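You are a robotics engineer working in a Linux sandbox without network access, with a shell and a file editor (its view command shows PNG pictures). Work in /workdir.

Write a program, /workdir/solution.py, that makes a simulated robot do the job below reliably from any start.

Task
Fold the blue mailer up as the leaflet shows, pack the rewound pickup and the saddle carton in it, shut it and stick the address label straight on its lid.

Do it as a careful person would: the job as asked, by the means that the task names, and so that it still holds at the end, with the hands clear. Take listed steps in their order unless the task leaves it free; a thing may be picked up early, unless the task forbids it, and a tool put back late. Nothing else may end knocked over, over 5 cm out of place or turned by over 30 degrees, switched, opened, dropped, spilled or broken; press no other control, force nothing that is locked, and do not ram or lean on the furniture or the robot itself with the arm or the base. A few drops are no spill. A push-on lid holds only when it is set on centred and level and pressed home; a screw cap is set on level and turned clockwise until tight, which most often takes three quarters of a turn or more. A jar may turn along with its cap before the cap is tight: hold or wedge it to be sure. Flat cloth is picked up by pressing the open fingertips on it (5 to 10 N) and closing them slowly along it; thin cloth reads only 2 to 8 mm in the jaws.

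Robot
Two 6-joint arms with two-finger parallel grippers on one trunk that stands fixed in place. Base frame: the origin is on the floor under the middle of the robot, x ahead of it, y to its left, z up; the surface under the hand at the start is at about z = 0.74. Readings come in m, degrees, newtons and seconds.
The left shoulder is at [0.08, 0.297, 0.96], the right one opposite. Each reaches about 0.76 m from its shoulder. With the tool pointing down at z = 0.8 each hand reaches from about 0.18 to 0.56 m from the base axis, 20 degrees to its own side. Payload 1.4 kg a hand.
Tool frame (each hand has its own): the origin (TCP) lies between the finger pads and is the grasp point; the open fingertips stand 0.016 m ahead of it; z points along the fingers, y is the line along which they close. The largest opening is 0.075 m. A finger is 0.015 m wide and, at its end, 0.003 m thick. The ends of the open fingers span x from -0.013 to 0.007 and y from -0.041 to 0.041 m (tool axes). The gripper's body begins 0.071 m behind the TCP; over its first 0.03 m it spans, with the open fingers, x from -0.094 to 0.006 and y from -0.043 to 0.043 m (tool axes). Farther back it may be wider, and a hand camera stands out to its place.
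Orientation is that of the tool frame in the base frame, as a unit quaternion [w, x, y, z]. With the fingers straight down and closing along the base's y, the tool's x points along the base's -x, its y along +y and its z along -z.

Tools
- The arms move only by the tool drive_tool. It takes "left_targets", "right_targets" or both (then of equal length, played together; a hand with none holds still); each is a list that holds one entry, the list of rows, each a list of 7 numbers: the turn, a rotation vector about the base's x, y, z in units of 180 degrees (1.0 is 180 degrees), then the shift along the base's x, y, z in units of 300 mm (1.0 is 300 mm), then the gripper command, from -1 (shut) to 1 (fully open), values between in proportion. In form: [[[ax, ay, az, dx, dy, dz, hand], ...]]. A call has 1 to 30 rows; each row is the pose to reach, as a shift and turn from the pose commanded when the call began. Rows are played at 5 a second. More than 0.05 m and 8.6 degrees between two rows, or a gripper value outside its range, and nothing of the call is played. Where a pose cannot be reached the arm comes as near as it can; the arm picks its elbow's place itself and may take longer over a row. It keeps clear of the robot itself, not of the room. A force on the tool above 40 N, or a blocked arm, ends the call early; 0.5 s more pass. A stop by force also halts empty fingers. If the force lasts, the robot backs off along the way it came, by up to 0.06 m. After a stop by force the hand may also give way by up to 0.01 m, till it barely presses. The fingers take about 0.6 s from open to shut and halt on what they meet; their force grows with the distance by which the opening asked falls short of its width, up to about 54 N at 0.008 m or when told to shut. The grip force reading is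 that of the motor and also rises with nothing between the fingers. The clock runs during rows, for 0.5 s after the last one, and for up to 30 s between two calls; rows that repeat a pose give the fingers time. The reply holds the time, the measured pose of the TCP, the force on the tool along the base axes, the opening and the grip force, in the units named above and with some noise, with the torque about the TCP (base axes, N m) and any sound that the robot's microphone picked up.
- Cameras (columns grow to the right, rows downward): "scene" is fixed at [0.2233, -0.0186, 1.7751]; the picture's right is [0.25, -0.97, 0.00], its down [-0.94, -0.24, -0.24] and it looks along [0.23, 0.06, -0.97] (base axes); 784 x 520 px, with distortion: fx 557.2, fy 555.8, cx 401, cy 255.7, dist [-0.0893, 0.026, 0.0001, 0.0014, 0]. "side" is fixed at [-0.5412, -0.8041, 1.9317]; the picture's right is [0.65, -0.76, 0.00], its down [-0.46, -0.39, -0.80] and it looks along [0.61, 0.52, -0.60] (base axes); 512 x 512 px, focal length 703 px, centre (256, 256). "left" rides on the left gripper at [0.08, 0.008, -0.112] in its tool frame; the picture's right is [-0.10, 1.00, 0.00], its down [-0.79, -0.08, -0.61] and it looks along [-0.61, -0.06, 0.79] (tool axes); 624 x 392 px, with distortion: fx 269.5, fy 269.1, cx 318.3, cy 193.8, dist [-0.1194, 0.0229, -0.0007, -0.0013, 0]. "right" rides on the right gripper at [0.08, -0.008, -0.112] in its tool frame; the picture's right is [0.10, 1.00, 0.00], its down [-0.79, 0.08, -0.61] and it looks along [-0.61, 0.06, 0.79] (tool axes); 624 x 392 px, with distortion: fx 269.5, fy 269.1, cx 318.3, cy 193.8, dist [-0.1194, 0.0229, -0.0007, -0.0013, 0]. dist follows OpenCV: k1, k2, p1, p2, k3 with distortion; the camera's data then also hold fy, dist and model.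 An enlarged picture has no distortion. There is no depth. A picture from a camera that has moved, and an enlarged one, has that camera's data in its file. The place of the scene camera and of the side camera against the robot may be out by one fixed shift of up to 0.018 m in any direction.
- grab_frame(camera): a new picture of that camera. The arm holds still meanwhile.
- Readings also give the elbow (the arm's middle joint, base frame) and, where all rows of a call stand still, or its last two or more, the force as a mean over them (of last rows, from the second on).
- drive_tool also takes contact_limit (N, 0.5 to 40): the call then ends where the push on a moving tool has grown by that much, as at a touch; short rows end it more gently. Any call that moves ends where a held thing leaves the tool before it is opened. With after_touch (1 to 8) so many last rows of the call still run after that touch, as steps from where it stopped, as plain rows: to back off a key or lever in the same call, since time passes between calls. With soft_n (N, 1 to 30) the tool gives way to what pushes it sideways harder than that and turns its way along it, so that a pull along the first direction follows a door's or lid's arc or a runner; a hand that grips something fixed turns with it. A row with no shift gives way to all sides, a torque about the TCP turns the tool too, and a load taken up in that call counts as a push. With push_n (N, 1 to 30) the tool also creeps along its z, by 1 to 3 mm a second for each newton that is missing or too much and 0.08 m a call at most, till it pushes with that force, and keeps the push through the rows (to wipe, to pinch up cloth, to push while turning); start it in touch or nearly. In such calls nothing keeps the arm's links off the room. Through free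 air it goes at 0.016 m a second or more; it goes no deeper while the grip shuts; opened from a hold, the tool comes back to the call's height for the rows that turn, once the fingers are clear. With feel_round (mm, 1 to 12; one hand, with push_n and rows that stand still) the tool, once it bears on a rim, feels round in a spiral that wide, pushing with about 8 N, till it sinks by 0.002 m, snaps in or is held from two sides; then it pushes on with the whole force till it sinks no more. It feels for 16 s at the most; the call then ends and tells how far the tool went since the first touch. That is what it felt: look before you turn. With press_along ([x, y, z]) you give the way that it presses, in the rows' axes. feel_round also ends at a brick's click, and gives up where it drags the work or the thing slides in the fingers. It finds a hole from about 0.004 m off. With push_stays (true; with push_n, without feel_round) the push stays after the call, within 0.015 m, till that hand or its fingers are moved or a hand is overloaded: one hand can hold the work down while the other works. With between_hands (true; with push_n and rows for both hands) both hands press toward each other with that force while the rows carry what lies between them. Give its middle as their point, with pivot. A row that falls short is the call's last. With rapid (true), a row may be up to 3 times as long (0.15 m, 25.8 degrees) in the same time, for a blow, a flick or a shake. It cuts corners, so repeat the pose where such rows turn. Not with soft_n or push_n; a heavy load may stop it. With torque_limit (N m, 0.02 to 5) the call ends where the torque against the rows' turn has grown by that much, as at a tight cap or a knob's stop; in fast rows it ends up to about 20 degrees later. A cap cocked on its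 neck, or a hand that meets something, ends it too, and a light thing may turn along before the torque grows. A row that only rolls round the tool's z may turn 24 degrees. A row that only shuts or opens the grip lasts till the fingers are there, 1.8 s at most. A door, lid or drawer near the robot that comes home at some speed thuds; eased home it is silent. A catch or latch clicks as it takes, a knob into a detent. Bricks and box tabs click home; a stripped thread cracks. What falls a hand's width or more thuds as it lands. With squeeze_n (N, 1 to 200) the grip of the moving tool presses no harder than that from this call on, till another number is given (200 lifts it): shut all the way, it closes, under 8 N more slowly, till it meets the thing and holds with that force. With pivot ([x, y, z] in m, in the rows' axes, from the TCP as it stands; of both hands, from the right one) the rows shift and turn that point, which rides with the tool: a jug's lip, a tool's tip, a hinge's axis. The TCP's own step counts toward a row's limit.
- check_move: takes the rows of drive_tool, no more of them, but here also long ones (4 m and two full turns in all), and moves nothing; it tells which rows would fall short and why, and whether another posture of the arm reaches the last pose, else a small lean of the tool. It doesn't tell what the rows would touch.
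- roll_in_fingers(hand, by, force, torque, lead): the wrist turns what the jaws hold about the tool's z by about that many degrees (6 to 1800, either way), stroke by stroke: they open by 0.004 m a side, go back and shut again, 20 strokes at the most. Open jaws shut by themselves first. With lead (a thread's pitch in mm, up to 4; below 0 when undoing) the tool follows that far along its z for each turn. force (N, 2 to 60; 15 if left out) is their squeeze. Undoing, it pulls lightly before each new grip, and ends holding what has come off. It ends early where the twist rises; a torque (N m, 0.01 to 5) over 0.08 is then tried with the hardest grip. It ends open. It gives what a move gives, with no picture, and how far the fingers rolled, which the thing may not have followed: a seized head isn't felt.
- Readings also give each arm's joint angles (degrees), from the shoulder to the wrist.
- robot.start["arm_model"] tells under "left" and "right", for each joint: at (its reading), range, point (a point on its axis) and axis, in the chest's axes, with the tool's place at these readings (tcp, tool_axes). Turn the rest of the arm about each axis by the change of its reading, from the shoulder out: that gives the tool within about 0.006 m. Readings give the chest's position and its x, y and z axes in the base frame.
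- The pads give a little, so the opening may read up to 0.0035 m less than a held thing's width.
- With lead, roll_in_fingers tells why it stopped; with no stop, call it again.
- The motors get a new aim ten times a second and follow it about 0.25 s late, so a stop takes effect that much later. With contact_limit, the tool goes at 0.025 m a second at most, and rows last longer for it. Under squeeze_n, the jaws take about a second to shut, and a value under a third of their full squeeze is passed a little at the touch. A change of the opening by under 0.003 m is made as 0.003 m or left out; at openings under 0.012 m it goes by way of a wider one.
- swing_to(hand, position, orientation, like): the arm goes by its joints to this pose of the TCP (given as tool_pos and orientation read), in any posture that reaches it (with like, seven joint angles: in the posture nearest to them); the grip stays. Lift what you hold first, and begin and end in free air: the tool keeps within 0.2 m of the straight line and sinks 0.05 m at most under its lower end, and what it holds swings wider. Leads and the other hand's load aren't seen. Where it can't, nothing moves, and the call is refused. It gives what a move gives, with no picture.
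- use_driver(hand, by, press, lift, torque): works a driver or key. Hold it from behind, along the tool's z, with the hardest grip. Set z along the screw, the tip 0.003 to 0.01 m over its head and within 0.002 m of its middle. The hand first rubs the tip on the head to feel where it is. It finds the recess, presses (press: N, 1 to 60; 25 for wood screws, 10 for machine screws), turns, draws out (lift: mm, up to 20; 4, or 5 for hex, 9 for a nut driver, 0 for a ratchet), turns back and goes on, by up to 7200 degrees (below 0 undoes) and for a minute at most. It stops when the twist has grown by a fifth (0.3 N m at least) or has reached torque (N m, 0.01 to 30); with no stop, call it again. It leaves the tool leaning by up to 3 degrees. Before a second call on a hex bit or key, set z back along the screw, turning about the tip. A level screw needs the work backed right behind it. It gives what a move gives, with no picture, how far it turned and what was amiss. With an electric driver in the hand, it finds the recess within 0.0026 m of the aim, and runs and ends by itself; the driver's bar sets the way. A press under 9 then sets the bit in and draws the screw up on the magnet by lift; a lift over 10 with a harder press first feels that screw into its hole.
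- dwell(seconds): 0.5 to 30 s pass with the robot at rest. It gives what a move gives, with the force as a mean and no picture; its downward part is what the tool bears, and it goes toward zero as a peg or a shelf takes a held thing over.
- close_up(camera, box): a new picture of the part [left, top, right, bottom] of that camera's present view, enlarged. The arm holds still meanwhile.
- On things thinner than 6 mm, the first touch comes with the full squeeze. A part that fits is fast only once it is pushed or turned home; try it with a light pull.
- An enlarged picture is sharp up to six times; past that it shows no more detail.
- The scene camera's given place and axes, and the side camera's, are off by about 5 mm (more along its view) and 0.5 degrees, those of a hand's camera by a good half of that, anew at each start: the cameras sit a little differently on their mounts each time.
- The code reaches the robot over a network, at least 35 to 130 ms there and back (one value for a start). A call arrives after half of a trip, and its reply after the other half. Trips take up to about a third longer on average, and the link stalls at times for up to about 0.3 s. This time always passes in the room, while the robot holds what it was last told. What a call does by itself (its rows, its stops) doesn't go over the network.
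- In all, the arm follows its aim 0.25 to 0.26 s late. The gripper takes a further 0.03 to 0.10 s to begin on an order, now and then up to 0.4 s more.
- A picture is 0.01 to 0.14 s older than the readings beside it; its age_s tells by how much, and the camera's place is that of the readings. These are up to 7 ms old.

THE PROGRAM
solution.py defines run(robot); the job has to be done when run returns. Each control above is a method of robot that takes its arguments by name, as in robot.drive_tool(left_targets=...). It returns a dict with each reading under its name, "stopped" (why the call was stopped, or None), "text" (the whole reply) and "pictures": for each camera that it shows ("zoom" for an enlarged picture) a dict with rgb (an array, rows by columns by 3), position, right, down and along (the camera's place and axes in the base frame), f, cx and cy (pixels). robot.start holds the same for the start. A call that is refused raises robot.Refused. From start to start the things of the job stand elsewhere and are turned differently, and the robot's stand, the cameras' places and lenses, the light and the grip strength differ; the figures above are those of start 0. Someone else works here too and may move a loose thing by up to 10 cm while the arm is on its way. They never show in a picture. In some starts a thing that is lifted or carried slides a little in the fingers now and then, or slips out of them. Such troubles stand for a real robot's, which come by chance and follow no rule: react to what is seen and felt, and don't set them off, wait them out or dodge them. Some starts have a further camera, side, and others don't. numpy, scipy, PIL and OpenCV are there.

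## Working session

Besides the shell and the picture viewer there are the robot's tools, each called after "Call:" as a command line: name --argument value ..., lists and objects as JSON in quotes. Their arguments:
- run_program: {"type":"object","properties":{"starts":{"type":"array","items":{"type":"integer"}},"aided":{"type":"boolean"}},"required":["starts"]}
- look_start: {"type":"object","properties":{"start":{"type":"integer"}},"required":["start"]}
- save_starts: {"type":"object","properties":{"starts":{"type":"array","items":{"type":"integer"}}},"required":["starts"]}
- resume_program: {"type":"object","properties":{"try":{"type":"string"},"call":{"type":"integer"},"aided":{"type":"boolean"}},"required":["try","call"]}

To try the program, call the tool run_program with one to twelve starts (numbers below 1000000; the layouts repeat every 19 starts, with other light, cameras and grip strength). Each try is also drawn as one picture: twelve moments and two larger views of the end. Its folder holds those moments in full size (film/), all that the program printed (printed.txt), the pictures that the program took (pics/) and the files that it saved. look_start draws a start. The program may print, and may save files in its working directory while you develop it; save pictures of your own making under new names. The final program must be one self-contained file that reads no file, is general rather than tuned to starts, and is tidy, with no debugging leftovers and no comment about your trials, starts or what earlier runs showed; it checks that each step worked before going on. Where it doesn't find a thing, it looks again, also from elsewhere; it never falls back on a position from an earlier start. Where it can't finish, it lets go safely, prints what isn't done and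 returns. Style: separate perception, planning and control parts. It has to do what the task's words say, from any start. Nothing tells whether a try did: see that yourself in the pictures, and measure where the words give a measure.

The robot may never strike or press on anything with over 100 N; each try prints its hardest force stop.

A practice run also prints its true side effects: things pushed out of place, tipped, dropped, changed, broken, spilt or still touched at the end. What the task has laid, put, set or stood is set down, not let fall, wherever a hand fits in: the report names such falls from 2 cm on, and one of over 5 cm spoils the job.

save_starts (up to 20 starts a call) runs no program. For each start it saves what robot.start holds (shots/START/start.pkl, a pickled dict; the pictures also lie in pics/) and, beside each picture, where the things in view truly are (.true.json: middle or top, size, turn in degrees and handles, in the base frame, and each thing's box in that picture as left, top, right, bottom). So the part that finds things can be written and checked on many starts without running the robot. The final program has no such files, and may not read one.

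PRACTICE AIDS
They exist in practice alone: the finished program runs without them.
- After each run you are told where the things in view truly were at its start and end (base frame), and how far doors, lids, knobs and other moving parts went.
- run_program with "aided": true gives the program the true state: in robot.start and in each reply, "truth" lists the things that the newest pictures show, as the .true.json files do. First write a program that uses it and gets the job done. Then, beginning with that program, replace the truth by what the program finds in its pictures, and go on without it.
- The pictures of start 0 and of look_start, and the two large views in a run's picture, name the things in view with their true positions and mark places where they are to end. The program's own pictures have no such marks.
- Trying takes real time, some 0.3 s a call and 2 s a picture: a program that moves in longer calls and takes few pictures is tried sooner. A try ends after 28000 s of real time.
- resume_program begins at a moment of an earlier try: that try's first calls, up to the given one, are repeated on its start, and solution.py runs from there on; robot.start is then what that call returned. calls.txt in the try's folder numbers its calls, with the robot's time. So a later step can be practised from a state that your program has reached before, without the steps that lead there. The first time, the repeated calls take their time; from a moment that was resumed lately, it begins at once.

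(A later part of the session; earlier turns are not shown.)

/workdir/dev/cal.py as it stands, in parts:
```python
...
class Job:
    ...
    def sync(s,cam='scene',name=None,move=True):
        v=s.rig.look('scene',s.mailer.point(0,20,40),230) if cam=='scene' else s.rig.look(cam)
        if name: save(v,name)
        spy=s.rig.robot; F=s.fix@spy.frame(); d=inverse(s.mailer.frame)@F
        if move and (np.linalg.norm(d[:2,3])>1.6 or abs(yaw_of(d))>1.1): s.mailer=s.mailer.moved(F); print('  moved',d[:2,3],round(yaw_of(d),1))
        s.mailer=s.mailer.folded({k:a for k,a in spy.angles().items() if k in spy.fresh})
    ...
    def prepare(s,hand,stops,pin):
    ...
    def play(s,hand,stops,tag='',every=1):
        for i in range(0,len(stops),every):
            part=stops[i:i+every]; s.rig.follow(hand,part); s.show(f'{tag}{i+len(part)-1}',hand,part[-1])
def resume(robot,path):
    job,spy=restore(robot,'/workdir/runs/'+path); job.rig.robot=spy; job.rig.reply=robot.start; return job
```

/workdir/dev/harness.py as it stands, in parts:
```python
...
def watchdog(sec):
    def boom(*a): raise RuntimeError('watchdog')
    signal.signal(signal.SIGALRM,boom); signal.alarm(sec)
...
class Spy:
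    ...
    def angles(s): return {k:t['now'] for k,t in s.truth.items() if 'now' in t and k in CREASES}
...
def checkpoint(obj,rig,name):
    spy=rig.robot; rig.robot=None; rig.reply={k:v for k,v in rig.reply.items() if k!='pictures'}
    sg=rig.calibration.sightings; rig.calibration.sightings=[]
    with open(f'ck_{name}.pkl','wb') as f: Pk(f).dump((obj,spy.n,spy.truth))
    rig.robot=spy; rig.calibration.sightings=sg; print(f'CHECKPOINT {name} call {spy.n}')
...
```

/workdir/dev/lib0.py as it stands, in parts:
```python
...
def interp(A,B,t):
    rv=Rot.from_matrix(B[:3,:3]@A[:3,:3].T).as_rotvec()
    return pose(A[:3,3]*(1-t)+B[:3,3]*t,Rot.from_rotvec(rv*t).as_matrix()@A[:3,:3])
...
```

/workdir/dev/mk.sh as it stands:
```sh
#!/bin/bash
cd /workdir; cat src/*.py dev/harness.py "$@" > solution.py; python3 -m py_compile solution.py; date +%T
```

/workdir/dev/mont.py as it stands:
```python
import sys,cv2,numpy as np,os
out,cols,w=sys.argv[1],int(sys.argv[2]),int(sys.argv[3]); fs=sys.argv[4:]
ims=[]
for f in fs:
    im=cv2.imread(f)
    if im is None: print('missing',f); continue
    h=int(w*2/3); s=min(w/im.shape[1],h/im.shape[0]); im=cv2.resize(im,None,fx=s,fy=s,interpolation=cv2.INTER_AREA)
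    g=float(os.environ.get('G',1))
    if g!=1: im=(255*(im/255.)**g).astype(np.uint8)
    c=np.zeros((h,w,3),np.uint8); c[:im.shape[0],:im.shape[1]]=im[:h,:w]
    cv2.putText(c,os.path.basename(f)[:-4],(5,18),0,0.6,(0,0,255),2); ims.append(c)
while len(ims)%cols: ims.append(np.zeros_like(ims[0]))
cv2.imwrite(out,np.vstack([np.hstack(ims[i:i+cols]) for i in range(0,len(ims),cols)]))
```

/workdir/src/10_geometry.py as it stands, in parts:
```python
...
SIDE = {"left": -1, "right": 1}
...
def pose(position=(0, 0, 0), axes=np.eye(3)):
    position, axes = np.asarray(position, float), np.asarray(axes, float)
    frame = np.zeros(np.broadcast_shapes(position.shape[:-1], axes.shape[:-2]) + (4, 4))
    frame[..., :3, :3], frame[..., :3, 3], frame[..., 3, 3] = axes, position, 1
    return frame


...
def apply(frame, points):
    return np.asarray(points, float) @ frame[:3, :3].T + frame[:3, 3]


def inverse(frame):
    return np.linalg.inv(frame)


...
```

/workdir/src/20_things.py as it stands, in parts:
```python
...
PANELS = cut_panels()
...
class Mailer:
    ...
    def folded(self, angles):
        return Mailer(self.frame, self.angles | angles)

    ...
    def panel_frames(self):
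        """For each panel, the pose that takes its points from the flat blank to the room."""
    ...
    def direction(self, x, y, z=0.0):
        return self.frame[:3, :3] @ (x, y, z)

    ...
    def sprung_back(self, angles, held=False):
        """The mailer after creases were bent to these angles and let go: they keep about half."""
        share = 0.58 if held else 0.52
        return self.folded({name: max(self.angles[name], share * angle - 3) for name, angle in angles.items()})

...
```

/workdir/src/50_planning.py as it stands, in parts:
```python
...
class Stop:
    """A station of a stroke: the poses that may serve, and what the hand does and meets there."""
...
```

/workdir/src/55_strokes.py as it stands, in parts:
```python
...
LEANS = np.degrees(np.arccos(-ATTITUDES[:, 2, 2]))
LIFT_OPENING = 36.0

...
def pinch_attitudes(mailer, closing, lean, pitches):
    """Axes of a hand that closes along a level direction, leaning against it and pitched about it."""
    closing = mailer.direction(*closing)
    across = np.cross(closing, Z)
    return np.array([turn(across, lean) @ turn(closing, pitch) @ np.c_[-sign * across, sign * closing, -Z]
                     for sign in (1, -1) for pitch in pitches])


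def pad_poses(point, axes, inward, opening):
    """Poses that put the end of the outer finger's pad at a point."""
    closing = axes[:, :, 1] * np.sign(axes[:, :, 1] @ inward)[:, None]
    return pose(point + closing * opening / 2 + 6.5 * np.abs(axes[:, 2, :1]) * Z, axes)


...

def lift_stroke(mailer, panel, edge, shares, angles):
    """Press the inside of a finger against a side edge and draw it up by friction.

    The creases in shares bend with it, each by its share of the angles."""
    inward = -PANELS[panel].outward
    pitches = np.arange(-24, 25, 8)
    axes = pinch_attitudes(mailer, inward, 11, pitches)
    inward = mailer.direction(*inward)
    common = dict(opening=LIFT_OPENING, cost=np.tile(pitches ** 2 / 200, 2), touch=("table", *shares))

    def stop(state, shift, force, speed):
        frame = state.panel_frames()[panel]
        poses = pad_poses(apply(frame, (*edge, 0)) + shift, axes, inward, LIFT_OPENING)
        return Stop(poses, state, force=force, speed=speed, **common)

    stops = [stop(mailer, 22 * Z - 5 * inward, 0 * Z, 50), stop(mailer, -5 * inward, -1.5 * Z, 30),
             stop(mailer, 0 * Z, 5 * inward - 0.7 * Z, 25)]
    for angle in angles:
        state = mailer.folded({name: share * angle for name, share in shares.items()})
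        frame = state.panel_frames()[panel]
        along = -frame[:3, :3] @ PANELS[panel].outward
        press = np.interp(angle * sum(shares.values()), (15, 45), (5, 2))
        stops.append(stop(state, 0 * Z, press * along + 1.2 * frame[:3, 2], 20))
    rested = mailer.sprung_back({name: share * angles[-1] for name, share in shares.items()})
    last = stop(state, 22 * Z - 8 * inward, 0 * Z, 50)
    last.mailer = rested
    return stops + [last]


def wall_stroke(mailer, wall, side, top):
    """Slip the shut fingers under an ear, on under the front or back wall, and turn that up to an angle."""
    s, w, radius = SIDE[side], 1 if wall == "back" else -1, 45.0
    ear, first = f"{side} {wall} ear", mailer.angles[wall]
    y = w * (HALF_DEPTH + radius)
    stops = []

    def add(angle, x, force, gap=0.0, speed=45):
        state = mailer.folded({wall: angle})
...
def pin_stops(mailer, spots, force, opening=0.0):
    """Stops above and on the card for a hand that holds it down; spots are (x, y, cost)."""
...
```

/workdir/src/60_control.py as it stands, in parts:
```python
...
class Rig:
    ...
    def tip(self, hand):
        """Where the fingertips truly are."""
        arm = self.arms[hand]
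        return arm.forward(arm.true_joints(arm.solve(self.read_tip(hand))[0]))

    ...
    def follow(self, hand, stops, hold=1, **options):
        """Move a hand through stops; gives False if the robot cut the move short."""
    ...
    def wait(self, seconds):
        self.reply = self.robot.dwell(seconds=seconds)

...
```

View /workdir/runs/017_start10/film.png

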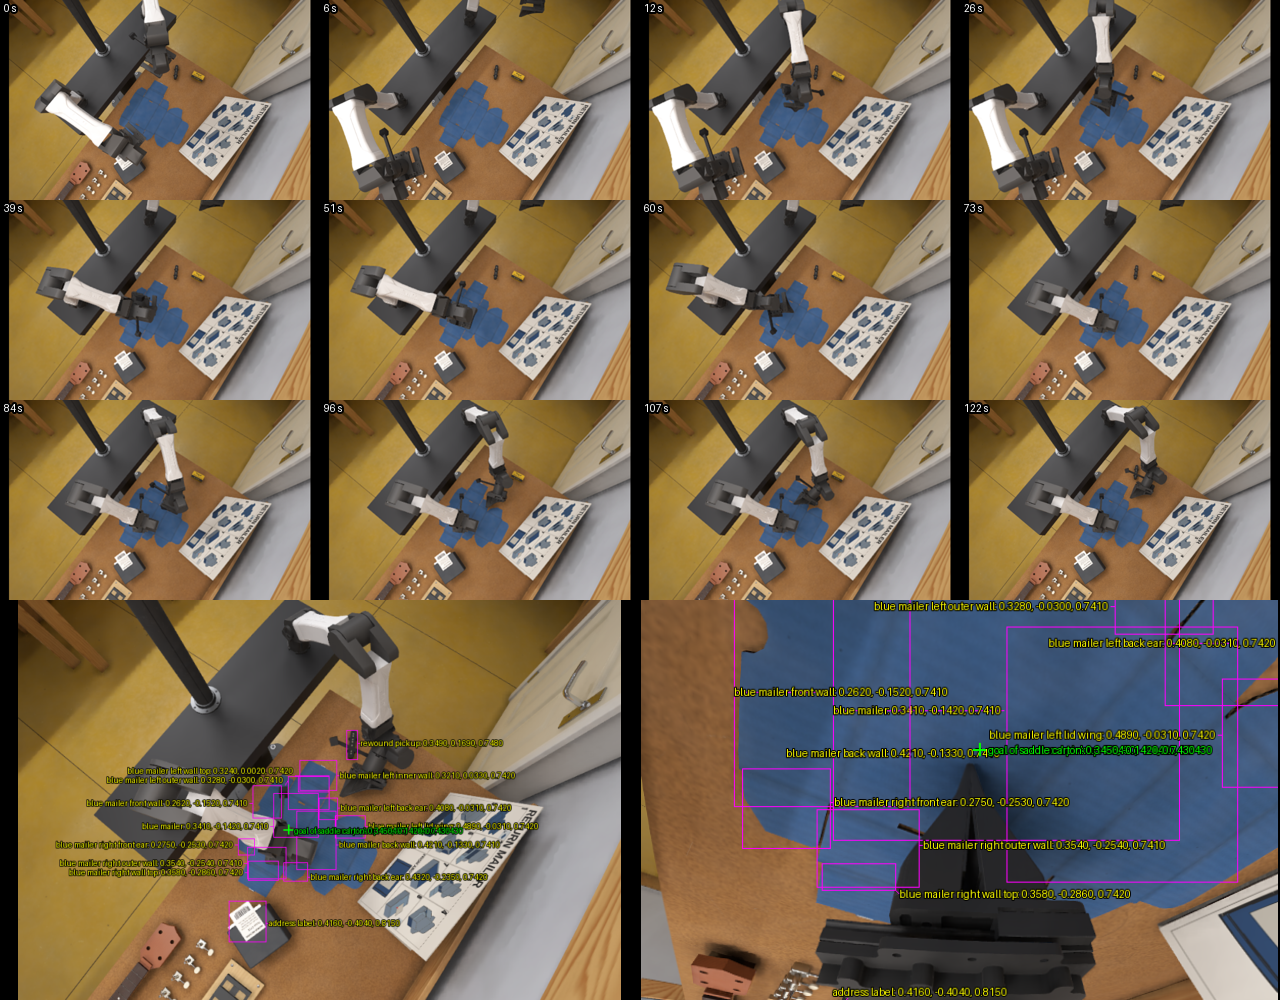

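```bash
cd /workdir; cat dev/e9.py dev/e10.py; for d in runs/011* runs/012*; do echo == $d; cut -c1-200 $d/printed.txt | tail -32; done; G=0.7 python3 dev/mont.py dev/v.png 2 620 runs/017_start10/pics/047_left.png runs/017_start10/a.jpg
```

```text
def run(robot):
    watchdog(600)
    rig=Rig(Spy(robot)); M=calibrate(rig); spy=rig.robot
    pin=lambda z: tool(M,[30,0,z],[0.25,0.0,1],[0,-1,0])
    def lf(x,z,lean,op,y=25):
        T=tool(M,[x,y,z],[-np.tan(np.radians(lean)),0,1],[0,-1,0])
        s=np.sign(T[:3,1]@M[:3,0]); return T@pose((0,s*op/2,0))
    travel(rig,{'left':lf(-212,120,10,30),'right':pin(150)},grip={'left':30,'right':0})
    rig.drive({'left':lf(-212,15,10,30),'right':pin(10)}); rig.drive({'right':pin(-15)},speed=25); rep(rig,M,'pin'); rig.look('left')
    checkpoint((rig,M),rig,'a')
    for lean,op,pre in ((10,40,10),(10,40,20),(30,30,10),(45,30,15),(3,70,15)):
        rig.drive({'left':[lf(-212,15,lean,op)]},speed=60,grip={'left':op})
        rig.drive({'left':[lf(-210,-1,lean,op)]},speed=25); rep(rig,M,f'L{lean} {pre}')
        rig.drive({'left':lf(-204+pre,0,lean,op)},speed=25); rep(rig,M,'pre')
        for z in (3,6,10,15,22):
            rig.drive({'left':[lf(-204+pre+z*0.1,z,lean,op)]},speed=15); rep(rig,M,f'up{z}')
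        save(rig.look('left'),f'h{lean}_{pre}')
        if max(spy.angles().values())>5: break
        rig.drive({'left':[lf(-215,25,lean,op)]},speed=60)
    checkpoint((rig,M),rig,'b')
def run(robot):
    watchdog(600)
    (rig,M),spy=restore(robot,'/workdir/runs/011_start10/ck_b.pkl'); rig.robot=spy; rig.reply=robot.start
    op=40
    def lf(x,z,lean,y=25):
        T=tool(M,[x,y,z],[-np.tan(np.radians(lean)),0,1],[0,-1,0])
        s=np.sign(T[:3,1]@M[:3,0]); return T@pose((0,s*op/2,0))
    def rp(t):
        T=rig.tip('left'); s=np.sign(T[:3,1]@M[:3,0]); p=apply(inverse(M)@T,(0,-s*op/2,0)); a=spy.angles()
        print(f'[{spy.n}] {t:10s}',p,'F',inverse(M)[:3,:3]@rig.force('left'),[round(a['left '+k],1) for k in ('outer','top','inner')],apply(inverse(M),spy.frame()[:3,3])[:2])
    rig.look('left')
    for a,r,lean in ((15,103,20),(20,103,30),(25,100,40),(28,92,45),(30,85,45)):
        rig.drive({'left':[lf(-83.3-r*cos(a),r*sin(a),lean)]},speed=25); rp(f'a{a}')
    save(rig.look('left'),'h0')
    rig.drive({'left':[lf(-150,15,45)]},speed=25); rp('low')
    rig.drive({'left':[lf(-135,6,45)]},speed=25); rp('in')
    save(rig.look('left'),'h1')
    checkpoint((rig,M),rig,'c')
    def face(a,r=48,o=1.3): return lf(-83.3-r*cos(a)-o*sin(a),1.3+r*sin(a)-o*cos(a),max(50-a*0.3,30))
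    cur=8
    for top in (20,30,45,60):
        rig.drive({'left':[face(a) for a in np.arange(cur,top+1,3)]+[face(top)]},speed=30); rp(f'push{top}')
        cur=8
        rig.drive({'left':[face(a) for a in np.arange(top,cur-1,-3)]},speed=30); rp(f'back')
    save(rig.look('left'),'h2'); save(rig.look('scene',apply(M,(-50,0,0)),200),'s2')
    for s in (5,30):
        rig.reply=rig.robot.dwell(seconds=s); rp('wait')
    checkpoint((rig,M),rig,'d')
== runs/011_start10
skip
skip
skip
skip
cal 1.24302077293396 [(237, 0.3), (124, 0.4), (138, 0.4), (140, 0.5), (121, 0.5), (158, 0.7), (104, 0.6), (121, 0.6), (133, 0.9), (136, 0.6), (148, 0.7), (123, 0.9), (106, 0.9)]
left [ 0.  -1.4  2.   0.2  0.8  1.1] [-0.2  1.6  1.6 -0.  -0.1 -0. ] [ 0.3  0.3  0.1  0.   0.2  0.3  0.3  0.  -0.   0.1]
right [-0.4 -0.7  0.8  0.9 -1.4  4.9] [-0.8 -1.9  0.3  0.2 -0.2 -0.1] [-0.2  0.1  6.6  0.3 -0.1  0.3  0.1  0.1 -0.3  0.1 -0.2  0.1 -0.1  0.1 -0.3  0.1 -0.2  0.1  0.   0.1 -0.2  0.1 -0.2  0.4]
[-9.1 -1.3  6.9 -0.  -0.3  0.2] [ 332.  -137.3] -83.26417427195403 truth [5.8 8.4] 0.26417427195403265
[33] pin       l[-196  26  19]e[0.9 0.9 1.7]F[ 1. -1.  0.8] r[30 0 1]e[-0.2 0.3 16.3]F[ 0.8 -3.3 10.9] M[6 8 1]y0t0 
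CHECKPOINT a call 34
[36] L10 10    l[-192  25  3]e[-1.5 0.4 0.9]F[-1.1 -0.8 2.3] r[30 0 1]e[-0.3 0.3 16.3]F[ 2. -3.1 11.8] M[6 8 1]y0t0 
[37] pre       l[-181  25  4]e[-6.6 0.2 0.3]F[-3. -1.8 0.9] r[30 0 1]e[-0.3 0.3 16.3]F[ 2.3 -3.6 11.9] M[6 8 1]y0t0 
[38] up3       l[-181  25  5]e[-7.1 0.2 -1.5]F[-2.2 0.2 0.2] r[30 0 1]e[-0.4 0.3 16.4]F[ 1.6 -1.9 12.3] M[6 8 1]y0t0 
[39] up6       l[-181  25  5]e[-7.4 0.1 -4.4]F[-2.3 0.7 -0.7] r[30 0 1]e[-0.4 0.3 16.4]F[ 2.1 -3.4 12. ] M[6 8 1]y0t0 
[40] up10      l[-181  25  9]e[-7.8 0.1 -4.8]F[-0.7 0.9 -1.6] r[30 0 1]e[-0.4 0.3 16.4]F[ 1.5 -2.4 12.5] M[6 8 1]y0t0 lo=2
[41] up15      l[-176  25  14]e[-3.2 0.4 -4.4]F[-0.7 -0.5 -0.8] r[30 0 1]e[-0.5 0.3 16.4]F[ 2.7 -3. 11.2] M[6 8 1]y0t0 
[42] up22      l[-175  25  22]e[-2.8 0.2 -3.9]F[-1.1 -1. -2.8] r[30 0 1]e[-0.5 0.3 16.3]F[ 2.1 -2.8 11.6] M[6 8 1]y0t0 
[46] L10 20    l[-190  27  4]e[0.8 2.1 1.9]F[-0.1 0.9 0.2] r[29 0 1]e[-0.5 0.3 16.3]F[ 2.1 -2.6 12. ] M[6 8 1]y0t0 
[47] pre       l[-180  26  3]e[-15.7  0.9 -0.8]F[-4.1 -0.1 1.2] r[29 0 1]e[-0.5 0.3 16.3]F[ 2. -3.4 11.5] M[6 8 1]y0t0 
[48] up3       l[-180  26  3]e[-16.  1.  -3.4]F[-5.4 -0.6 0.5] r[29 0 1]e[-0.5 0.3 16.3]F[ 2.2 -2.9 11.1] M[6 8 1]y0t0 
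[49] up6       l[-180  26  3]e[-16.3  1.  -6.4]F[-2.7 1.5 -0.9] r[29 0 1]e[-0.5 0.3 16.3]F[ 3.1 -2.3 12.9] M[6 8 1]y0t0 
[50] up10      l[-180  26  5]e[-16.5  1.  -8.9]F[-3.3 1.2 -1.6] r[29 0 1]e[-0.5 0.3 16.3]F[ 2.3 -2.5 11.7] M[6 8 1]y0t0 lo=2
[51] up15      l[-180  26  10]e[-17.  1.  -8.6]F[-3.1 0.3 -1. ] r[29 0 1]e[-0.5 0.3 16.3]F[ 2.2 -2.5 11.8] M[6 8 1]y0t0 li=1 lt=1 lo=3
[52] up22      l[-179  26  18]e[-16.8  1.1 -7.6]F[-2.5 0.8 -0.9] r[29 0 1]e[-0.5 0.3 16.3]F[ 2.1 -2.7 11.7] M[6 8 1]y0t0 li=3 lt=3 lo=5
CHECKPOINT b call 53
== runs/012_start10
[55] a15        [-198.    25.5   20. ] F [-1.4  2.1 -0.8] [6.6, 4.6, 4.1] [5.8 8.4]
[56] a20        [-194.5   23.5   27.4] F [-2.  -0.6 -1.3] [8.7, 7.0, 6.3] [5.8 8.4]
[57] a25        [-182.1   21.5   34.7] F [-0.4  1.4 -0.9] [14.3, 9.4, 8.4] [5.8 8.4]
[58] a28        [-175.9   21.4   37.5] F [-3.4  0.6  2.3] [9.4, 16.7, 14.8] [5.8 8.4]
[59] a30        [-171.8   21.    35.8] F [-6.1 -1.9  2.9] [2.8, 29.3, 15.1] [5.8 8.4]
[61] low        [-155.8   24.7   11.6] F [-1.5 -1.   1.4] [8.5, 20.7, 6.6] [5.8 8.4]
[62] in         [-139.8   23.3    3.5] F [-2.8 -1.3  1.1] [10.4, 20.9, 6.9] [5.8 8.4]
CHECKPOINT c call 63
[64] push20     [-134.4   23.5    8.6] F [-1.1 -0.1 -2.4] [13.8, 22.0, 7.4] [5.8 8.4]
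[65] back       [-133.1   23.9    4.2] F [-1.  -0.8  0.6] [11.7, 21.2, 7.0] [5.8 8.4]
[66] push30     [-131.5   22.7   15.1] F [-0.3  1.2 -4.2] [21.4, 19.5, 5.5] [5.8 8.4]
[67] back       [-132.1   25.3    6.2] F [-0.  -0.2  0.3] [14.7, 19.0, 5.9] [5.8 8.4]
[68] push45     [-128.3   22.8   24. ] F [-1.9 -0.3 -1.9] [30.8, 17.2, 3.6] [5.8 8.4]
[69] back       [-131.3   25.2    7.1] F [-0.   0.7  1.2] [17.9, 15.4, 3.7] [5.8 8.4]
[70] push60     [-117.1   22.9   35.7] F [-2.3 -0.9 -1.3] [46.9, 13.1, 2.4] [5.8 8.4]
[71] back       [-129.5   26.1    8.6] F [0.7 1.1 1.4] [20.9, 12.7, 2.4] [5.8 8.4]
[74] wait       [-129.6   26.     8.4] F [ 0.2 -0.4  1.6] [20.8, 12.7, 2.4] [5.8 8.4]
[75] wait       [-130.3   25.6    7.8] F [0.2 0.3 0. ] [20.5, 12.6, 2.3] [5.8 8.4]
CHECKPOINT d call 75
```

View /workdir/dev/v.png

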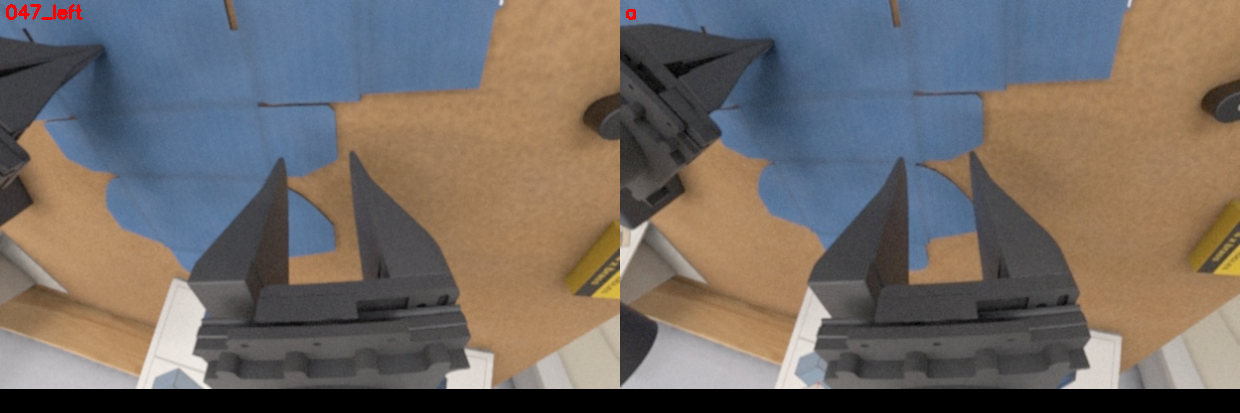

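```bash
cd /workdir; cat > dev/e16.py <<'E'
def run(robot):
    watchdog(900)
    j=resume(robot,'017_start10/ck_cal.pkl'); rig=j.rig; spy=rig.robot
    j.sync()
    pin=pin_stops(j.mailer,[(20,10,0)],18)
    st=lift_stroke(j.mailer,'left back ear',(-127.5,76),{'left back ear':1},(6,14,24,34,42))
    j.prepare('left',st,pin); j.sync('left'); checkpoint(j,rig,'pin')
    m=j.mailer; inward=m.direction(1,0); P='left back ear'
    def S(a,lean,F,dz=0,dx=0,speed=20):
        axes=pinch_attitudes(m,(1,0,0),lean,[0]); axes=axes[[np.argmin(np.abs(axes-st[0].pose[:3,:3]).sum((1,2)))]]
        fr=m.folded({P:a}).panel_frames()[P]
        return Stop(pad_poses(apply(fr,(-127.5,76,0))+dz*Z+dx*inward,axes,inward,36),m,36,F,speed=speed)
    for lean,F,down,speed in [(11,5,.7,20),(11,5,.7,6),(11,3,.7,20),(11,8,.7,20),(3,5,.7,20),(3,3,.7,20),(3,8,.7,20),(20,5,.7,20),(20,3,.7,20),(-4,5,.7,20),(11,5,4,20),(3,5,4,20),(11,2,4,20),(3,2,4,20),(11,5,4,60),(3,5,4,60)]:
        rig.follow('left',[S(0,lean,0*Z,15,-5,60),S(0,lean,-max(down,1.5)*Z,0,-5,30),S(0,lean,F*inward-down*Z,0,0,25)])
        T=inverse(m.frame)@rig.tip('left'); p0=apply(T,(0,-18*np.sign(T[0,1]),0)); o=f'lean {lean} F {F} down {down} v {speed}: {p0} {np.degrees(np.arcsin(T[0,2])):.0f} |'
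        for a in (5,10):
            rig.follow('left',[S(a,lean,F*inward+1.2*Z,speed=speed)])
            T=inverse(m.frame)@rig.tip('left'); p=apply(T,(0,-18*np.sign(T[0,1]),0)); o+=f' {p} {spy.angles()[P]:.1f}'
        rig.follow('left',[S(10,lean,0*Z,3,-8,60),S(0,lean,0*Z,20,-8,60)])
        if spy.angles()[P]>1: rig.follow('left',[S(0,-8,0*Z,20,-22,60),S(0,-8,-5*Z,0,-22,60),S(0,-8,0*Z,20,-22,60)],hold=2)
        print(o,'rest',spy.angles()[P])
E
dev/mk.sh dev/cal.py dev/e16.py
```

```text
20:48:15
```

Call:
resume_program --try "017_start10" --call 31 --aided true

```text
start 10: the program ran to its end; ended at 208 s after 70 calls; force stops 0; side effects: ret box is still touched; picture: runs/018_start10/film.png
truly, at the start (base frame, m): blue mailer middle [0.341, -0.142, 0.741], turned -83.0 degrees; rewound pickup middle [0.349, 0.169, 0.748], turned 118.0 degrees; blue mailer inside top [0.345, -0.142, 0.743], turned -83.0 degrees; saddle carton middle [0.472, 0.221, 0.748], turned 7.0 degrees; address label middle [0.416, -0.404, 0.815], turned -108.0 degrees; blue mailer right wall top middle [0.358, -0.286, 0.741], turned to -0.0 degrees (shut 90.0, open 0.0); blue mailer right inner wall middle [0.362, -0.317, 0.741], turned to -0.0 degrees (shut 90.0, open 0.0); blue mailer right outer wall middle [0.355, -0.254, 0.741], turned to -0.0 degrees (shut 90.0, open 0.0); blue mailer right back ear middle [0.432, -0.234, 0.741], turned to 0.0 degrees (shut 90.0, open 0.0); blue mailer right front ear middle [0.275, -0.253, 0.741], turned to -0.0 degrees (shut 90.0, open 0.0); label feeder middle [0.457, -0.417, 0.777], turned -108.0 degrees; blue mailer left inner wall middle [0.32, 0.033, 0.741], turned to -0.0 degrees (shut 90.0, open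 0.0); blue mailer left wall top middle [0.324, 0.002, 0.741], turned to -0.0 degrees (shut 90.0, open 0.0); blue mailer right lid wing middle [0.511, -0.216, 0.741], turned to 0.0 degrees (shut 90.0, open 0.0); blue mailer back wall middle [0.421, -0.133, 0.741], turned to -0.0 degrees (shut 90.0, open 0.0); blue mailer front wall middle [0.262, -0.152, 0.741], turned to 0.0 degrees (shut 90.0, open 0.0)
truly, at the end (base frame, m): blue mailer middle [0.342, -0.143, 0.741], turned -84.0 degrees; rewound pickup middle [0.349, 0.169, 0.748], turned 118.0 degrees; blue mailer inside top [0.346, -0.143, 0.743], turned -84.0 degrees; saddle carton middle [0.472, 0.221, 0.748], turned 7.0 degrees; address label middle [0.416, -0.404, 0.815], turned -108.0 degrees; blue mailer left back ear middle [0.409, -0.033, 0.741], turned to 0.0 degrees (shut 90.0, open 0.0); blue mailer back wall middle [0.422, -0.134, 0.741], turned to 0.0 degrees (shut 90.0, open 0.0); blue mailer left outer wall middle [0.33, -0.031, 0.742], turned to 0.0 degrees (shut 90.0, open 0.0); blue mailer left wall top middle [0.326, 0.001, 0.742], turned to -0.0 degrees (shut 90.0, open 0.0); blue mailer front wall middle [0.262, -0.152, 0.742], turned to 0.0 degrees (shut 90.0, open 0.0); blue mailer right outer wall middle [0.354, -0.255, 0.742], turned to 0.0 degrees (shut 90.0, open 0.0); blue mailer left inner wall middle [0.323, 0.032, 0.742], turned to -0.0 degrees (shut 90.0, open 0.0); blue mailer left lid wing middle [0.491, -0.033, 0.742], turned to -0.0 degrees (shut 90.0, open 0.0); blue mailer right back ear middle [0.431, -0.236, 0.742], turned to 0.0 degrees (shut 90.0, open 0.0); blue mailer right front ear middle [0.274, -0.253, 0.742], turned to 0.0 degrees (shut 90.0, open 0.0); blue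 mailer right wall top middle [0.357, -0.287, 0.742], turned to -0.0 degrees (shut 90.0, open 0.0)
truly, parts that move: blue mailer right wall top turns from 90 (shut) to 0 (open) degrees: -0 at the start, -0 to -0 on the way, -0 at the end; blue mailer right inner wall turns from 90 (shut) to 0 (open) degrees: -0 at the start, -0 to -0 on the way, -0 at the end; blue mailer right outer wall turns from 90 (shut) to 0 (open) degrees: -0 at the start, -0 to -0 on the way, 0 at the end; blue mailer right back ear turns from 90 (shut) to 0 (open) degrees: 0 at the start, 0 to 0 on the way, 0 at the end; blue mailer right front ear turns from 90 (shut) to 0 (open) degrees: -0 at the start, -0 to -0 on the way, 0 at the end; blue mailer left inner wall turns from 90 (shut) to 0 (open) degrees: -0 at the start, -0 to -0 on the way, -0 at the end; blue mailer left wall top turns from 90 (shut) to 0 (open) degrees: -0 at the start, -0 to -0 on the way, -0 at the end; blue mailer right lid wing turns from 90 (shut) to 0 (open) degrees: 0 at the start, 0 to 0 on the way, 0 at the end
plan 0.1s cost 0.0 11@180c-90 . . . . . . . . | pin 0.0 [20.  10.   2.6] 0@-180c-158
[34] pin   r[21 9 1] e[0.9 -1.5 -2.1] F[1.2 -1.1 17.3] M[0 0]y0t0 
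CHECKPOINT pin call 36
lean 11 F 5 down 0.7 v 20: [-122.8   75.5    1.2] 12 | [-97.3  82.8  15.8] 1.2 [-96.1  82.2  18. ] 1.2 rest 0.0
lean 11 F 5 down 0.7 v 6: [-122.8   76.6    0.5] 12 | [-122.4   77.1    4.7] 5.4 [-121.9   77.3    8.5] 9.8 rest 0.0
lean 11 F 3 down 0.7 v 20: [-123.5   76.4    0.3] 12 | [-122.9   76.8    4.8] 5.4 [-110.4   80.6   14.6] 0.6 rest 0.6
lean 11 F 8 down 0.7 v 20: [-121.2   76.6    1.2] 12 | [-120.8   77.1    5.5] 5.4 [-79.9  82.   26.5] 0.3 rest 0.3
lean 3 F 5 down 0.7 v 20: [-121.7   76.7    0.1] 4 | [-121.4   77.     3.3] 4.2 [-121.1   77.2    8. ] 10.2 rest 0.0
lean 3 F 3 down 0.7 v 20: [-122.5   76.6   -0.1] 4 | [-121.9   77.     3.9] 4.9 [-122.1   76.9    6.3] 7.8 rest 0.3
lean 3 F 8 down 0.7 v 20: [-120.3   76.2    0.3] 4 | [-119.6   77.2    4.7] 5.1 [-118.8   77.    10.3] 12.2 rest 0.0
lean 20 F 5 down 0.7 v 20: [-102.2   80.2   10. ] 25 | [-98.1  81.3  15.4] 0.0 [-97.3  82.6  20.5] 0.0 rest 0.0
lean 20 F 3 down 0.7 v 20: [-115.    77.7    3.8] 23 | [-109.2   80.    10.9] 0.0 [-108.8   80.9   14.3] 0.0 rest 0.0
lean -4 F 5 down 0.7 v 20: [-97.4  81.6   3.3] 2 | [-93.8  81.2   8. ] 0.0 [-93.9  80.5  12. ] 0.0 rest 0.0
lean 11 F 5 down 4 v 20: [-121.7   75.6   -1.1] 12 | [-121.2   76.     3.2] 4.1 [-120.5   76.4    8.8] 11.0 rest 0.0
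lean 3 F 5 down 4 v 20: [-120.8   77.2   -1.4] 4 | [-120.6   77.5    4.4] 5.7 [-120.2   77.5    8.5] 11.1 rest 0.0
lean 11 F 2 down 4 v 20: [-133.6   71.7   -1.2] 9 | [-116.6   76.8    7.2] 0.0 [-114.2   78.9   11.2] 0.0 rest 0.0
lean 3 F 2 down 4 v 20: [-126.4   77.    -0.9] 3 | [-122.    77.5    2.6] 4.1 [-119.4   77.9    9.6] 0.5 rest 0.5
lean 11 F 5 down 4 v 60: [-121.9   74.9   -1.1] 12 | [-120.9   75.3    3.7] 4.9 [-120.5   75.3    8.7] 11.2 rest 0.0
lean 3 F 5 down 4 v 60: [-120.9   78.    -1.6] 4 | [-120.6   78.4    3.5] 5.0 [-120.2   78.4    7.5] 9.9 rest 0.0
```

```bash
cd /workdir; python3 - <<'E'
import re
s=open('src/55_strokes.py').read()
a=s.index('def lift_stroke'); b=s.index('def wall_stroke')
s=s[:a]+'''def lift_stroke(mailer, panel, edge, shares, angles):
    """Press the inside of a finger against a cut edge and draw it up by friction.

    The creases in shares bend with it, each by its share of the angles."""
    closing = -PANELS[panel].outward
    inward = mailer.direction(*closing)
    pitches = np.arange(-24, 25, 8)

    def stop(state, shift, force, speed, lean=4.0):
        point = apply(state.panel_frames()[panel], (*edge, 0)) + shift
        poses = pad_poses(point, pinch_attitudes(mailer, closing, lean, pitches), inward, LIFT_OPENING)
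        return Stop(poses, state, LIFT_OPENING, force, ("table", *shares), cost=np.tile(pitches ** 2 / 30, 2), speed=speed)

    stops = [stop(mailer, 22 * Z - 5 * inward, 0 * Z, 50), stop(mailer, -5 * inward, -3 * Z, 30),
             stop(mailer, 2 * inward, 5 * inward - 3.5 * Z, 25)]
    for angle in angles:
        state = mailer.folded({name: share * angle for name, share in shares.items()})
        frame, slope = state.panel_frames()[panel], angle * sum(shares.values())
        along = -frame[:3, :3] @ PANELS[panel].outward
        press = np.interp(slope, (15, 45), (5, 3))
        stops.append(stop(state, 2 * along, press * along + 1.2 * frame[:3, 2], 20, 4 - slope / 4))
    last = stop(state, 22 * Z - 8 * inward, 0 * Z, 50, 4 - slope / 4)
    last.mailer = mailer.sprung_back({name: share * angles[-1] for name, share in shares.items()})
    return stops + [last]


'''+s[b:]
s=s.replace('LIFT_OPENING = 36.0','LIFT_OPENING = 44.0')
open('src/55_strokes.py','w').write(s)
E
cat > dev/e15.py <<'E'
def run(robot):
    watchdog(900)
    j=resume(robot,'017_start10/ck_cal.pkl'); rig=j.rig; spy=rig.robot
    j.sync()
    pin=pin_stops(j.mailer,[(x,y,abs(x-20)/30+abs(y-10)/30) for x in (20,35,50) for y in (-10,10)],18)
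    st=lift_stroke(j.mailer,'left back ear',(-127.5,76),{'left back ear':1},(6,14,24,34,42))
    j.prepare('left',st,pin); j.sync('left'); j.play('left',st[1:],'lift'); j.sync('left','a')
    checkpoint(j,j.rig,'ear')
    st,peak=wall_stroke(j.mailer,'back','left',100)
    j.prepare('left',st,pin); j.sync('left','b'); j.play('left',st[1:peak],'wall'); j.sync('left','c',move=False); j.rig.wait(8); j.play('left',st[peak:],'out',2); j.sync('scene','d')
    checkpoint(j,j.rig,'back')
E
dev/mk.sh dev/cal.py dev/e15.py
```

```text
20:51:19
```

Call:
resume_program --try "017_start10" --call 31 --aided true

```text
start 10: the program ran to its end; ended at 124 s after 33 calls; force stops 0; side effects: ret box is still touched; picture: runs/019_start10/film.png
truly, at the start (base frame, m): blue mailer middle [0.341, -0.142, 0.741], turned -83.0 degrees; rewound pickup middle [0.349, 0.169, 0.748], turned 118.0 degrees; blue mailer inside top [0.345, -0.142, 0.743], turned -83.0 degrees; saddle carton middle [0.472, 0.221, 0.748], turned 7.0 degrees; address label middle [0.416, -0.404, 0.815], turned -108.0 degrees; blue mailer right wall top middle [0.358, -0.286, 0.741], turned to -0.0 degrees (shut 90.0, open 0.0); blue mailer right inner wall middle [0.362, -0.317, 0.741], turned to -0.0 degrees (shut 90.0, open 0.0); blue mailer right outer wall middle [0.355, -0.254, 0.741], turned to -0.0 degrees (shut 90.0, open 0.0); blue mailer right back ear middle [0.432, -0.234, 0.741], turned to 0.0 degrees (shut 90.0, open 0.0); blue mailer right front ear middle [0.275, -0.253, 0.741], turned to -0.0 degrees (shut 90.0, open 0.0); label feeder middle [0.457, -0.417, 0.777], turned -108.0 degrees; blue mailer left inner wall middle [0.32, 0.033, 0.741], turned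 to -0.0 degrees (shut 90.0, open 0.0); blue mailer left wall top middle [0.324, 0.002, 0.741], turned to -0.0 degrees (shut 90.0, open 0.0); blue mailer right lid wing middle [0.511, -0.216, 0.741], turned to 0.0 degrees (shut 90.0, open 0.0); blue mailer back wall middle [0.421, -0.133, 0.741], turned to -0.0 degrees (shut 90.0, open 0.0); blue mailer front wall middle [0.262, -0.152, 0.741], turned to 0.0 degrees (shut 90.0, open 0.0)
truly, at the end (base frame, m): blue mailer middle [0.341, -0.143, 0.741], turned -84.0 degrees; rewound pickup middle [0.349, 0.169, 0.748], turned 118.0 degrees; blue mailer inside top [0.345, -0.142, 0.743], turned -84.0 degrees; saddle carton middle [0.472, 0.221, 0.748], turned 7.0 degrees; address label middle [0.416, -0.404, 0.815], turned -108.0 degrees; blue mailer left back ear middle [0.408, -0.033, 0.746], turned to 12.6 degrees (shut 90.0, open 0.0); blue mailer back wall middle [0.421, -0.134, 0.741], turned to 0.0 degrees (shut 90.0, open 0.0); blue mailer right outer wall middle [0.354, -0.254, 0.741], turned to 0.0 degrees (shut 90.0, open 0.0); blue mailer front wall middle [0.262, -0.152, 0.741], turned to 0.0 degrees (shut 90.0, open 0.0); blue mailer left lid wing middle [0.489, -0.032, 0.742], turned to 0.0 degrees (shut 90.0, open 0.0); blue mailer left wall top middle [0.325, 0.001, 0.742], turned to -0.0 degrees (shut 90.0, open 0.0); blue mailer left inner wall middle [0.321, 0.032, 0.742], turned to -0.0 degrees (shut 90.0, open 0.0); blue mailer right back ear middle [0.431, -0.236, 0.742], turned to 0.0 degrees (shut 90.0, open 0.0); blue mailer left outer wall middle [0.328, -0.031, 0.741], turned to 0.0 degrees (shut 90.0, open 0.0); blue mailer right front ear middle [0.274, -0.253, 0.742], turned to 0.0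 degrees (shut 90.0, open 0.0); blue mailer right wall top middle [0.358, -0.287, 0.742], turned to -0.0 degrees (shut 90.0, open 0.0)
truly, parts that move: blue mailer right wall top turns from 90 (shut) to 0 (open) degrees: -0 at the start, -0 to -0 on the way, -0 at the end; blue mailer right inner wall turns from 90 (shut) to 0 (open) degrees: -0 at the start, -0 to -0 on the way, -0 at the end; blue mailer right outer wall turns from 90 (shut) to 0 (open) degrees: -0 at the start, -0 to -0 on the way, 0 at the end; blue mailer right back ear turns from 90 (shut) to 0 (open) degrees: 0 at the start, 0 to 0 on the way, 0 at the end; blue mailer right front ear turns from 90 (shut) to 0 (open) degrees: -0 at the start, -0 to -0 on the way, 0 at the end; blue mailer left inner wall turns from 90 (shut) to 0 (open) degrees: -0 at the start, -0 to -0 on the way, -0 at the end; blue mailer left wall top turns from 90 (shut) to 0 (open) degrees: -0 at the start, -0 to -0 on the way, -0 at the end; blue mailer right lid wing turns from 90 (shut) to 0 (open) degrees: 0 at the start, 0 to 0 on the way, 0 at the end
plan 0.1s cost 1.2 4@180c-90 . . 2@180c-90 0@180c-90 2@-0c-90 5@0c-90 7@0c-90 . | pin 0.1 [20.  10.   3.7] 12@-0c-112
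[34] pin   r[22 9 0] e[2.2 -0.7 -3.2] F[0.8 -1.8 17.1] M[0 0]y0t0 
[37] lift0  l[-113  76  0] e[-2.9 -0.3 -1.8] F[-0.1 0.3 3.2] M[0 0]y0t0 
[38] lift1  l[-100  75  0] e[4. -0.6 -1.1] F[-5.2 -1.7 3.1] M[0 0]y0t0 
[39] lift2  l[-99 76  6] e[4.2 -0.3 -0.1] F[-5.8 -0.3 -0.6] M[0 0]y0t0 lbe=6
[40] lift3  l[-97 76 15] e[5.5 -0.2 3.9] F[-6.2 -2.4 0.1] M[0 0]y0t0 lbe=19
[41] lift4  l[-95 76 19] e[5.4 0.3 1.4] F[2.8 6.2 0.3] M[0 0]y0t0 lbe=25
[42] lift5  l[-86 78 25] e[10.3 1.6 0.7] F[-4.9 -3.4 1. ] M[0 0]y0t0 lbe=11
[43] lift6  l[-72 79 29] e[21.1 3.4 0.5] F[6.8 6.2 -1.3] M[0 0]y0t0 lbe=11
[44] lift7  l[-102  74  48] e[0.7 -2.4 -3.7] F[2.5 2.8 0.2] M[0 0]y0t0 lbe=11
CHECKPOINT ear call 45
plan 0.3s cost 5.8 60@-165c-83 . . . . 60@-165c-71 60@-150c-52 . 60@-165c-59 . 60@165c-84 . . . 60@-165c-59 60@180c-78 . | pin 0.3 [20.  10.   3.7] 12@-90c22
[48] wall0  l[-140  96  5] e[0.1 -0.2 0.4] F[-0.9 -0.5 1.7] M[0 0]y0t0 
[49] wall1  l[-118  98  5] e[-2.6 1.3 -0.5] F[-1.3 -0.9 0.5] M[0 0]y0t0 
[50] wall2  l[-96 109  5] e[-8.2 12.3 -0.4] F[-5.6 1.4 2.3] M[0 0]y0t0 lbe=20
[51] wall3  l[-87 111  5] e[-4.1 14.6 3.4] F[-3.3 0.2 0.8] M[1 0]y-1t0 lbe=15
[52] wall4  l[-71 98 16] e[6.6 0.9 10.2] F[0.2 1.7 -1.5] M[1 0]y-1t0 lbe=13
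[53] wall5  l[-68 95 15] e[2.1 -0.5 2.4] F[0.8 1.3 -1.6] M[1 0]y-1t0 lbe=13
[54] wall6  l[-65 91 28] e[4.8 -1.6 6.4] F[1.  1. -1.6] M[1 0]y-1t0 lbe=13
[55] wall7  l[-64 76 38] e[5.1 -9.5 6.8] F[-0.4 -1.9 0.1] M[1 0]y-1t0 lbe=13
[56] wall8  l[-65 64 40] e[3.5 -13.2  0.7] F[1.  0.4 -1.7] M[1 0]y-1t0 lbe=13
[57] wall9  l[-67 49 46] e[1.3 -18.9  2.3] F[-0.3 -2.5 0.4] M[1 0]y-1t0 lbe=13
[58] wall10 l[-62 27 38] e[-4.1 -24.5 -9.3] F[1.8 3.8 -2. ] M[1 0]y-1t0 lbe=13
[61] out1  l[-67 74 42] e[0.9 -1.2 0.9] F[-1.1 -3.3 1.6] M[1 0]y-1t0 
[62] out3  l[-80 93 28] e[0.3 -0.8 1.3] F[-0.6 -1.5 0.3] M[1 0]y-1t0 
[63] out4  l[-141  93  23] e[1. -0.9 -4.1] F[0.2 2.2 1.1] M[1 0]y-1t0 
CHECKPOINT back call 64
```

```bash
cd /workdir; cat > dev/e16.py <<'E'
def lift2(mailer,panel,edge,angles,glue,twist,F):
    closing = -PANELS[panel].outward
    inward = mailer.direction(*closing)
    def stop(state, shift, force, speed, lean=4.0,pitch=0):
        point = apply(state.panel_frames()[panel], (*edge, 0)) + shift
        axes=pinch_attitudes(mailer, closing, lean, [pitch])
        c = axes[:, :, 1] * np.sign(axes[:, :, 1] @ inward)[:, None]
        return Stop(pose(point+c*22,axes), state, 44, force, ("table", panel), speed=speed)
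    stops = [stop(mailer, 22 * Z - 5 * inward, 0 * Z, 50), stop(mailer, -5 * inward, -3 * Z, 30),
             stop(mailer, 2 * inward, F * inward - 3.5 * Z, 25)]
    for angle in angles:
        state = mailer.folded({panel:angle})
        frame= state.panel_frames()[panel]
        along = -frame[:3, :3] @ PANELS[panel].outward
        stops.append(stop(state, 3 * along, F * along + 1.0 * frame[:3, 2], 20, 4 - angle*glue, twist*min(1,max(0,angle-5)/10)))
    last = stop(state, 22 * Z - 8 * inward, 0 * Z, 50, 4 - angle*glue)
    last.mailer = mailer.sprung_back({panel:angles[-1]})
    return stops + [last]
def run(robot):
    watchdog(900)
    j=resume(robot,'017_start10/ck_cal.pkl'); rig=j.rig; spy=rig.robot
    j.sync()
    for side,wall,glue,twist,F in (('left','back',1,0,4),('left','front',0,25,4),('right','back',0.5,25,4),('right','front',-0.7,25,4)):
        s=SIDE[side]; w=1 if wall=='back' else -1
        pin=pin_stops(j.mailer,[(-s*x,0,abs(x-20)/30) for x in (20,35,50)],18)
        st=lift2(j.mailer,f'{side} {wall} ear',(s*127.5,w*76),(5,10,15,22,30,38,46,55),glue,twist*w*s,F)
        print(side,wall,glue,twist,F)
        j.prepare(side,st,pin); j.sync(side); j.rig.follow(side,st[1:4]); j.play(side,st[4:],'lift',2); j.sync(side)
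E
dev/mk.sh dev/cal.py dev/e16.py
```

```text
20:53:29
```

Call:
resume_program --try "017_start10" --call 31 --aided true

```text
start 10: the program crashed; ended at 66 s after 1 calls; force stops 0; side effects: none; picture: runs/020_start10/film.png
truly, at the start (base frame, m): blue mailer middle [0.341, -0.142, 0.741], turned -83.0 degrees; rewound pickup middle [0.349, 0.169, 0.748], turned 118.0 degrees; blue mailer inside top [0.345, -0.142, 0.743], turned -83.0 degrees; saddle carton middle [0.472, 0.221, 0.748], turned 7.0 degrees; address label middle [0.416, -0.404, 0.815], turned -108.0 degrees; blue mailer right wall top middle [0.358, -0.286, 0.741], turned to -0.0 degrees (shut 90.0, open 0.0); blue mailer right inner wall middle [0.362, -0.317, 0.741], turned to -0.0 degrees (shut 90.0, open 0.0); blue mailer right outer wall middle [0.355, -0.254, 0.741], turned to -0.0 degrees (shut 90.0, open 0.0); blue mailer right back ear middle [0.432, -0.234, 0.741], turned to 0.0 degrees (shut 90.0, open 0.0); blue mailer right front ear middle [0.275, -0.253, 0.741], turned to -0.0 degrees (shut 90.0, open 0.0); label feeder middle [0.457, -0.417, 0.777], turned -108.0 degrees; blue mailer left inner wall middle [0.32, 0.033, 0.741], turned to -0.0 degrees (shut 90.0, open 0.0); blue mailer left wall top middle [0.324, 0.002, 0.741], turned to -0.0 degrees (shut 90.0, open 0.0); blue mailer right lid wing middle [0.511, -0.216, 0.741], turned to 0.0 degrees (shut 90.0, open 0.0); blue mailer back wall middle [0.421, -0.133, 0.741], turned to -0.0 degrees (shut 90.0, open 0.0); blue mailer front wall middle [0.262, -0.152, 0.741], turned to 0.0 degrees (shut 90.0, open 0.0)
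truly, at the end (base frame, m): blue mailer middle [0.341, -0.142, 0.741], turned -83.0 degrees; rewound pickup middle [0.349, 0.169, 0.748], turned 118.0 degrees; blue mailer inside top [0.345, -0.142, 0.743], turned -83.0 degrees; saddle carton middle [0.472, 0.221, 0.748], turned 7.0 degrees; address label middle [0.416, -0.404, 0.815], turned -108.0 degrees; label feeder middle [0.457, -0.417, 0.777], turned -108.0 degrees; machine head middle [0.359, -0.541, 0.763], turned -86.0 degrees; blue mailer right inner wall middle [0.362, -0.317, 0.741], turned to -0.0 degrees (shut 90.0, open 0.0); blue mailer right wall top middle [0.358, -0.286, 0.741], turned to -0.0 degrees (shut 90.0, open 0.0); machine head middle [0.359, -0.595, 0.763], turned -96.0 degrees; blue mailer right front ear middle [0.275, -0.253, 0.741], turned to -0.0 degrees (shut 90.0, open 0.0); blue mailer right outer wall middle [0.355, -0.254, 0.741], turned to -0.0 degrees (shut 90.0, open 0.0); machine head middle [0.359, -0.645, 0.763], turned -87.0 degrees; blue mailer right back ear middle [0.432, -0.234, 0.741], turned to 0.0 degrees (shut 90.0, open 0.0); machine head middle [0.359, -0.699, 0.763], turned -93.0 degrees; blue mailer front wall middle [0.262, -0.152, 0.741], turned to 0.0 degrees (shut 90.0, open 0.0)
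truly, parts that move: blue mailer right wall top turns from 90 (shut) to 0 (open) degrees: -0 at the start, -0 to -0 on the way, -0 at the end; blue mailer right inner wall turns from 90 (shut) to 0 (open) degrees: -0 at the start, -0 to -0 on the way, -0 at the end; blue mailer right outer wall turns from 90 (shut) to 0 (open) degrees: -0 at the start, -0 to -0 on the way, -0 at the end; blue mailer right back ear turns from 90 (shut) to 0 (open) degrees: 0 at the start, 0 to 0 on the way, 0 at the end; blue mailer right front ear turns from 90 (shut) to 0 (open) degrees: -0 at the start, -0 to -0 on the way, -0 at the end; blue mailer left inner wall turns from 90 (shut) to 0 (open) degrees: -0 at the start, -0 to -0 on the way, -0 at the end; blue mailer left wall top turns from 90 (shut) to 0 (open) degrees: -0 at the start, -0 to -0 on the way, -0 at the end; blue mailer right lid wing turns from 90 (shut) to 0 (open) degrees: 0 at the start, 0 to 0 on the way, 0 at the end
left back 1 0 4
Traceback (most recent call last):
  File "solution.py", line 1155, in run
    j.prepare(side,st,pin); j.sync(side); j.rig.follow(side,st[1:4]); j.play(side,st[4:],'lift',2); j.sync(side)
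    ~~~~~~~~~^^^^^^^^^^^^^
  File "solution.py", line 1113, in prepare
    c=plan_stroke(arm,s.room,stops); assert np.isfinite(c),'no stroke'
                                            ~~~~~~~~~~~^^^
AssertionError: no stroke
```

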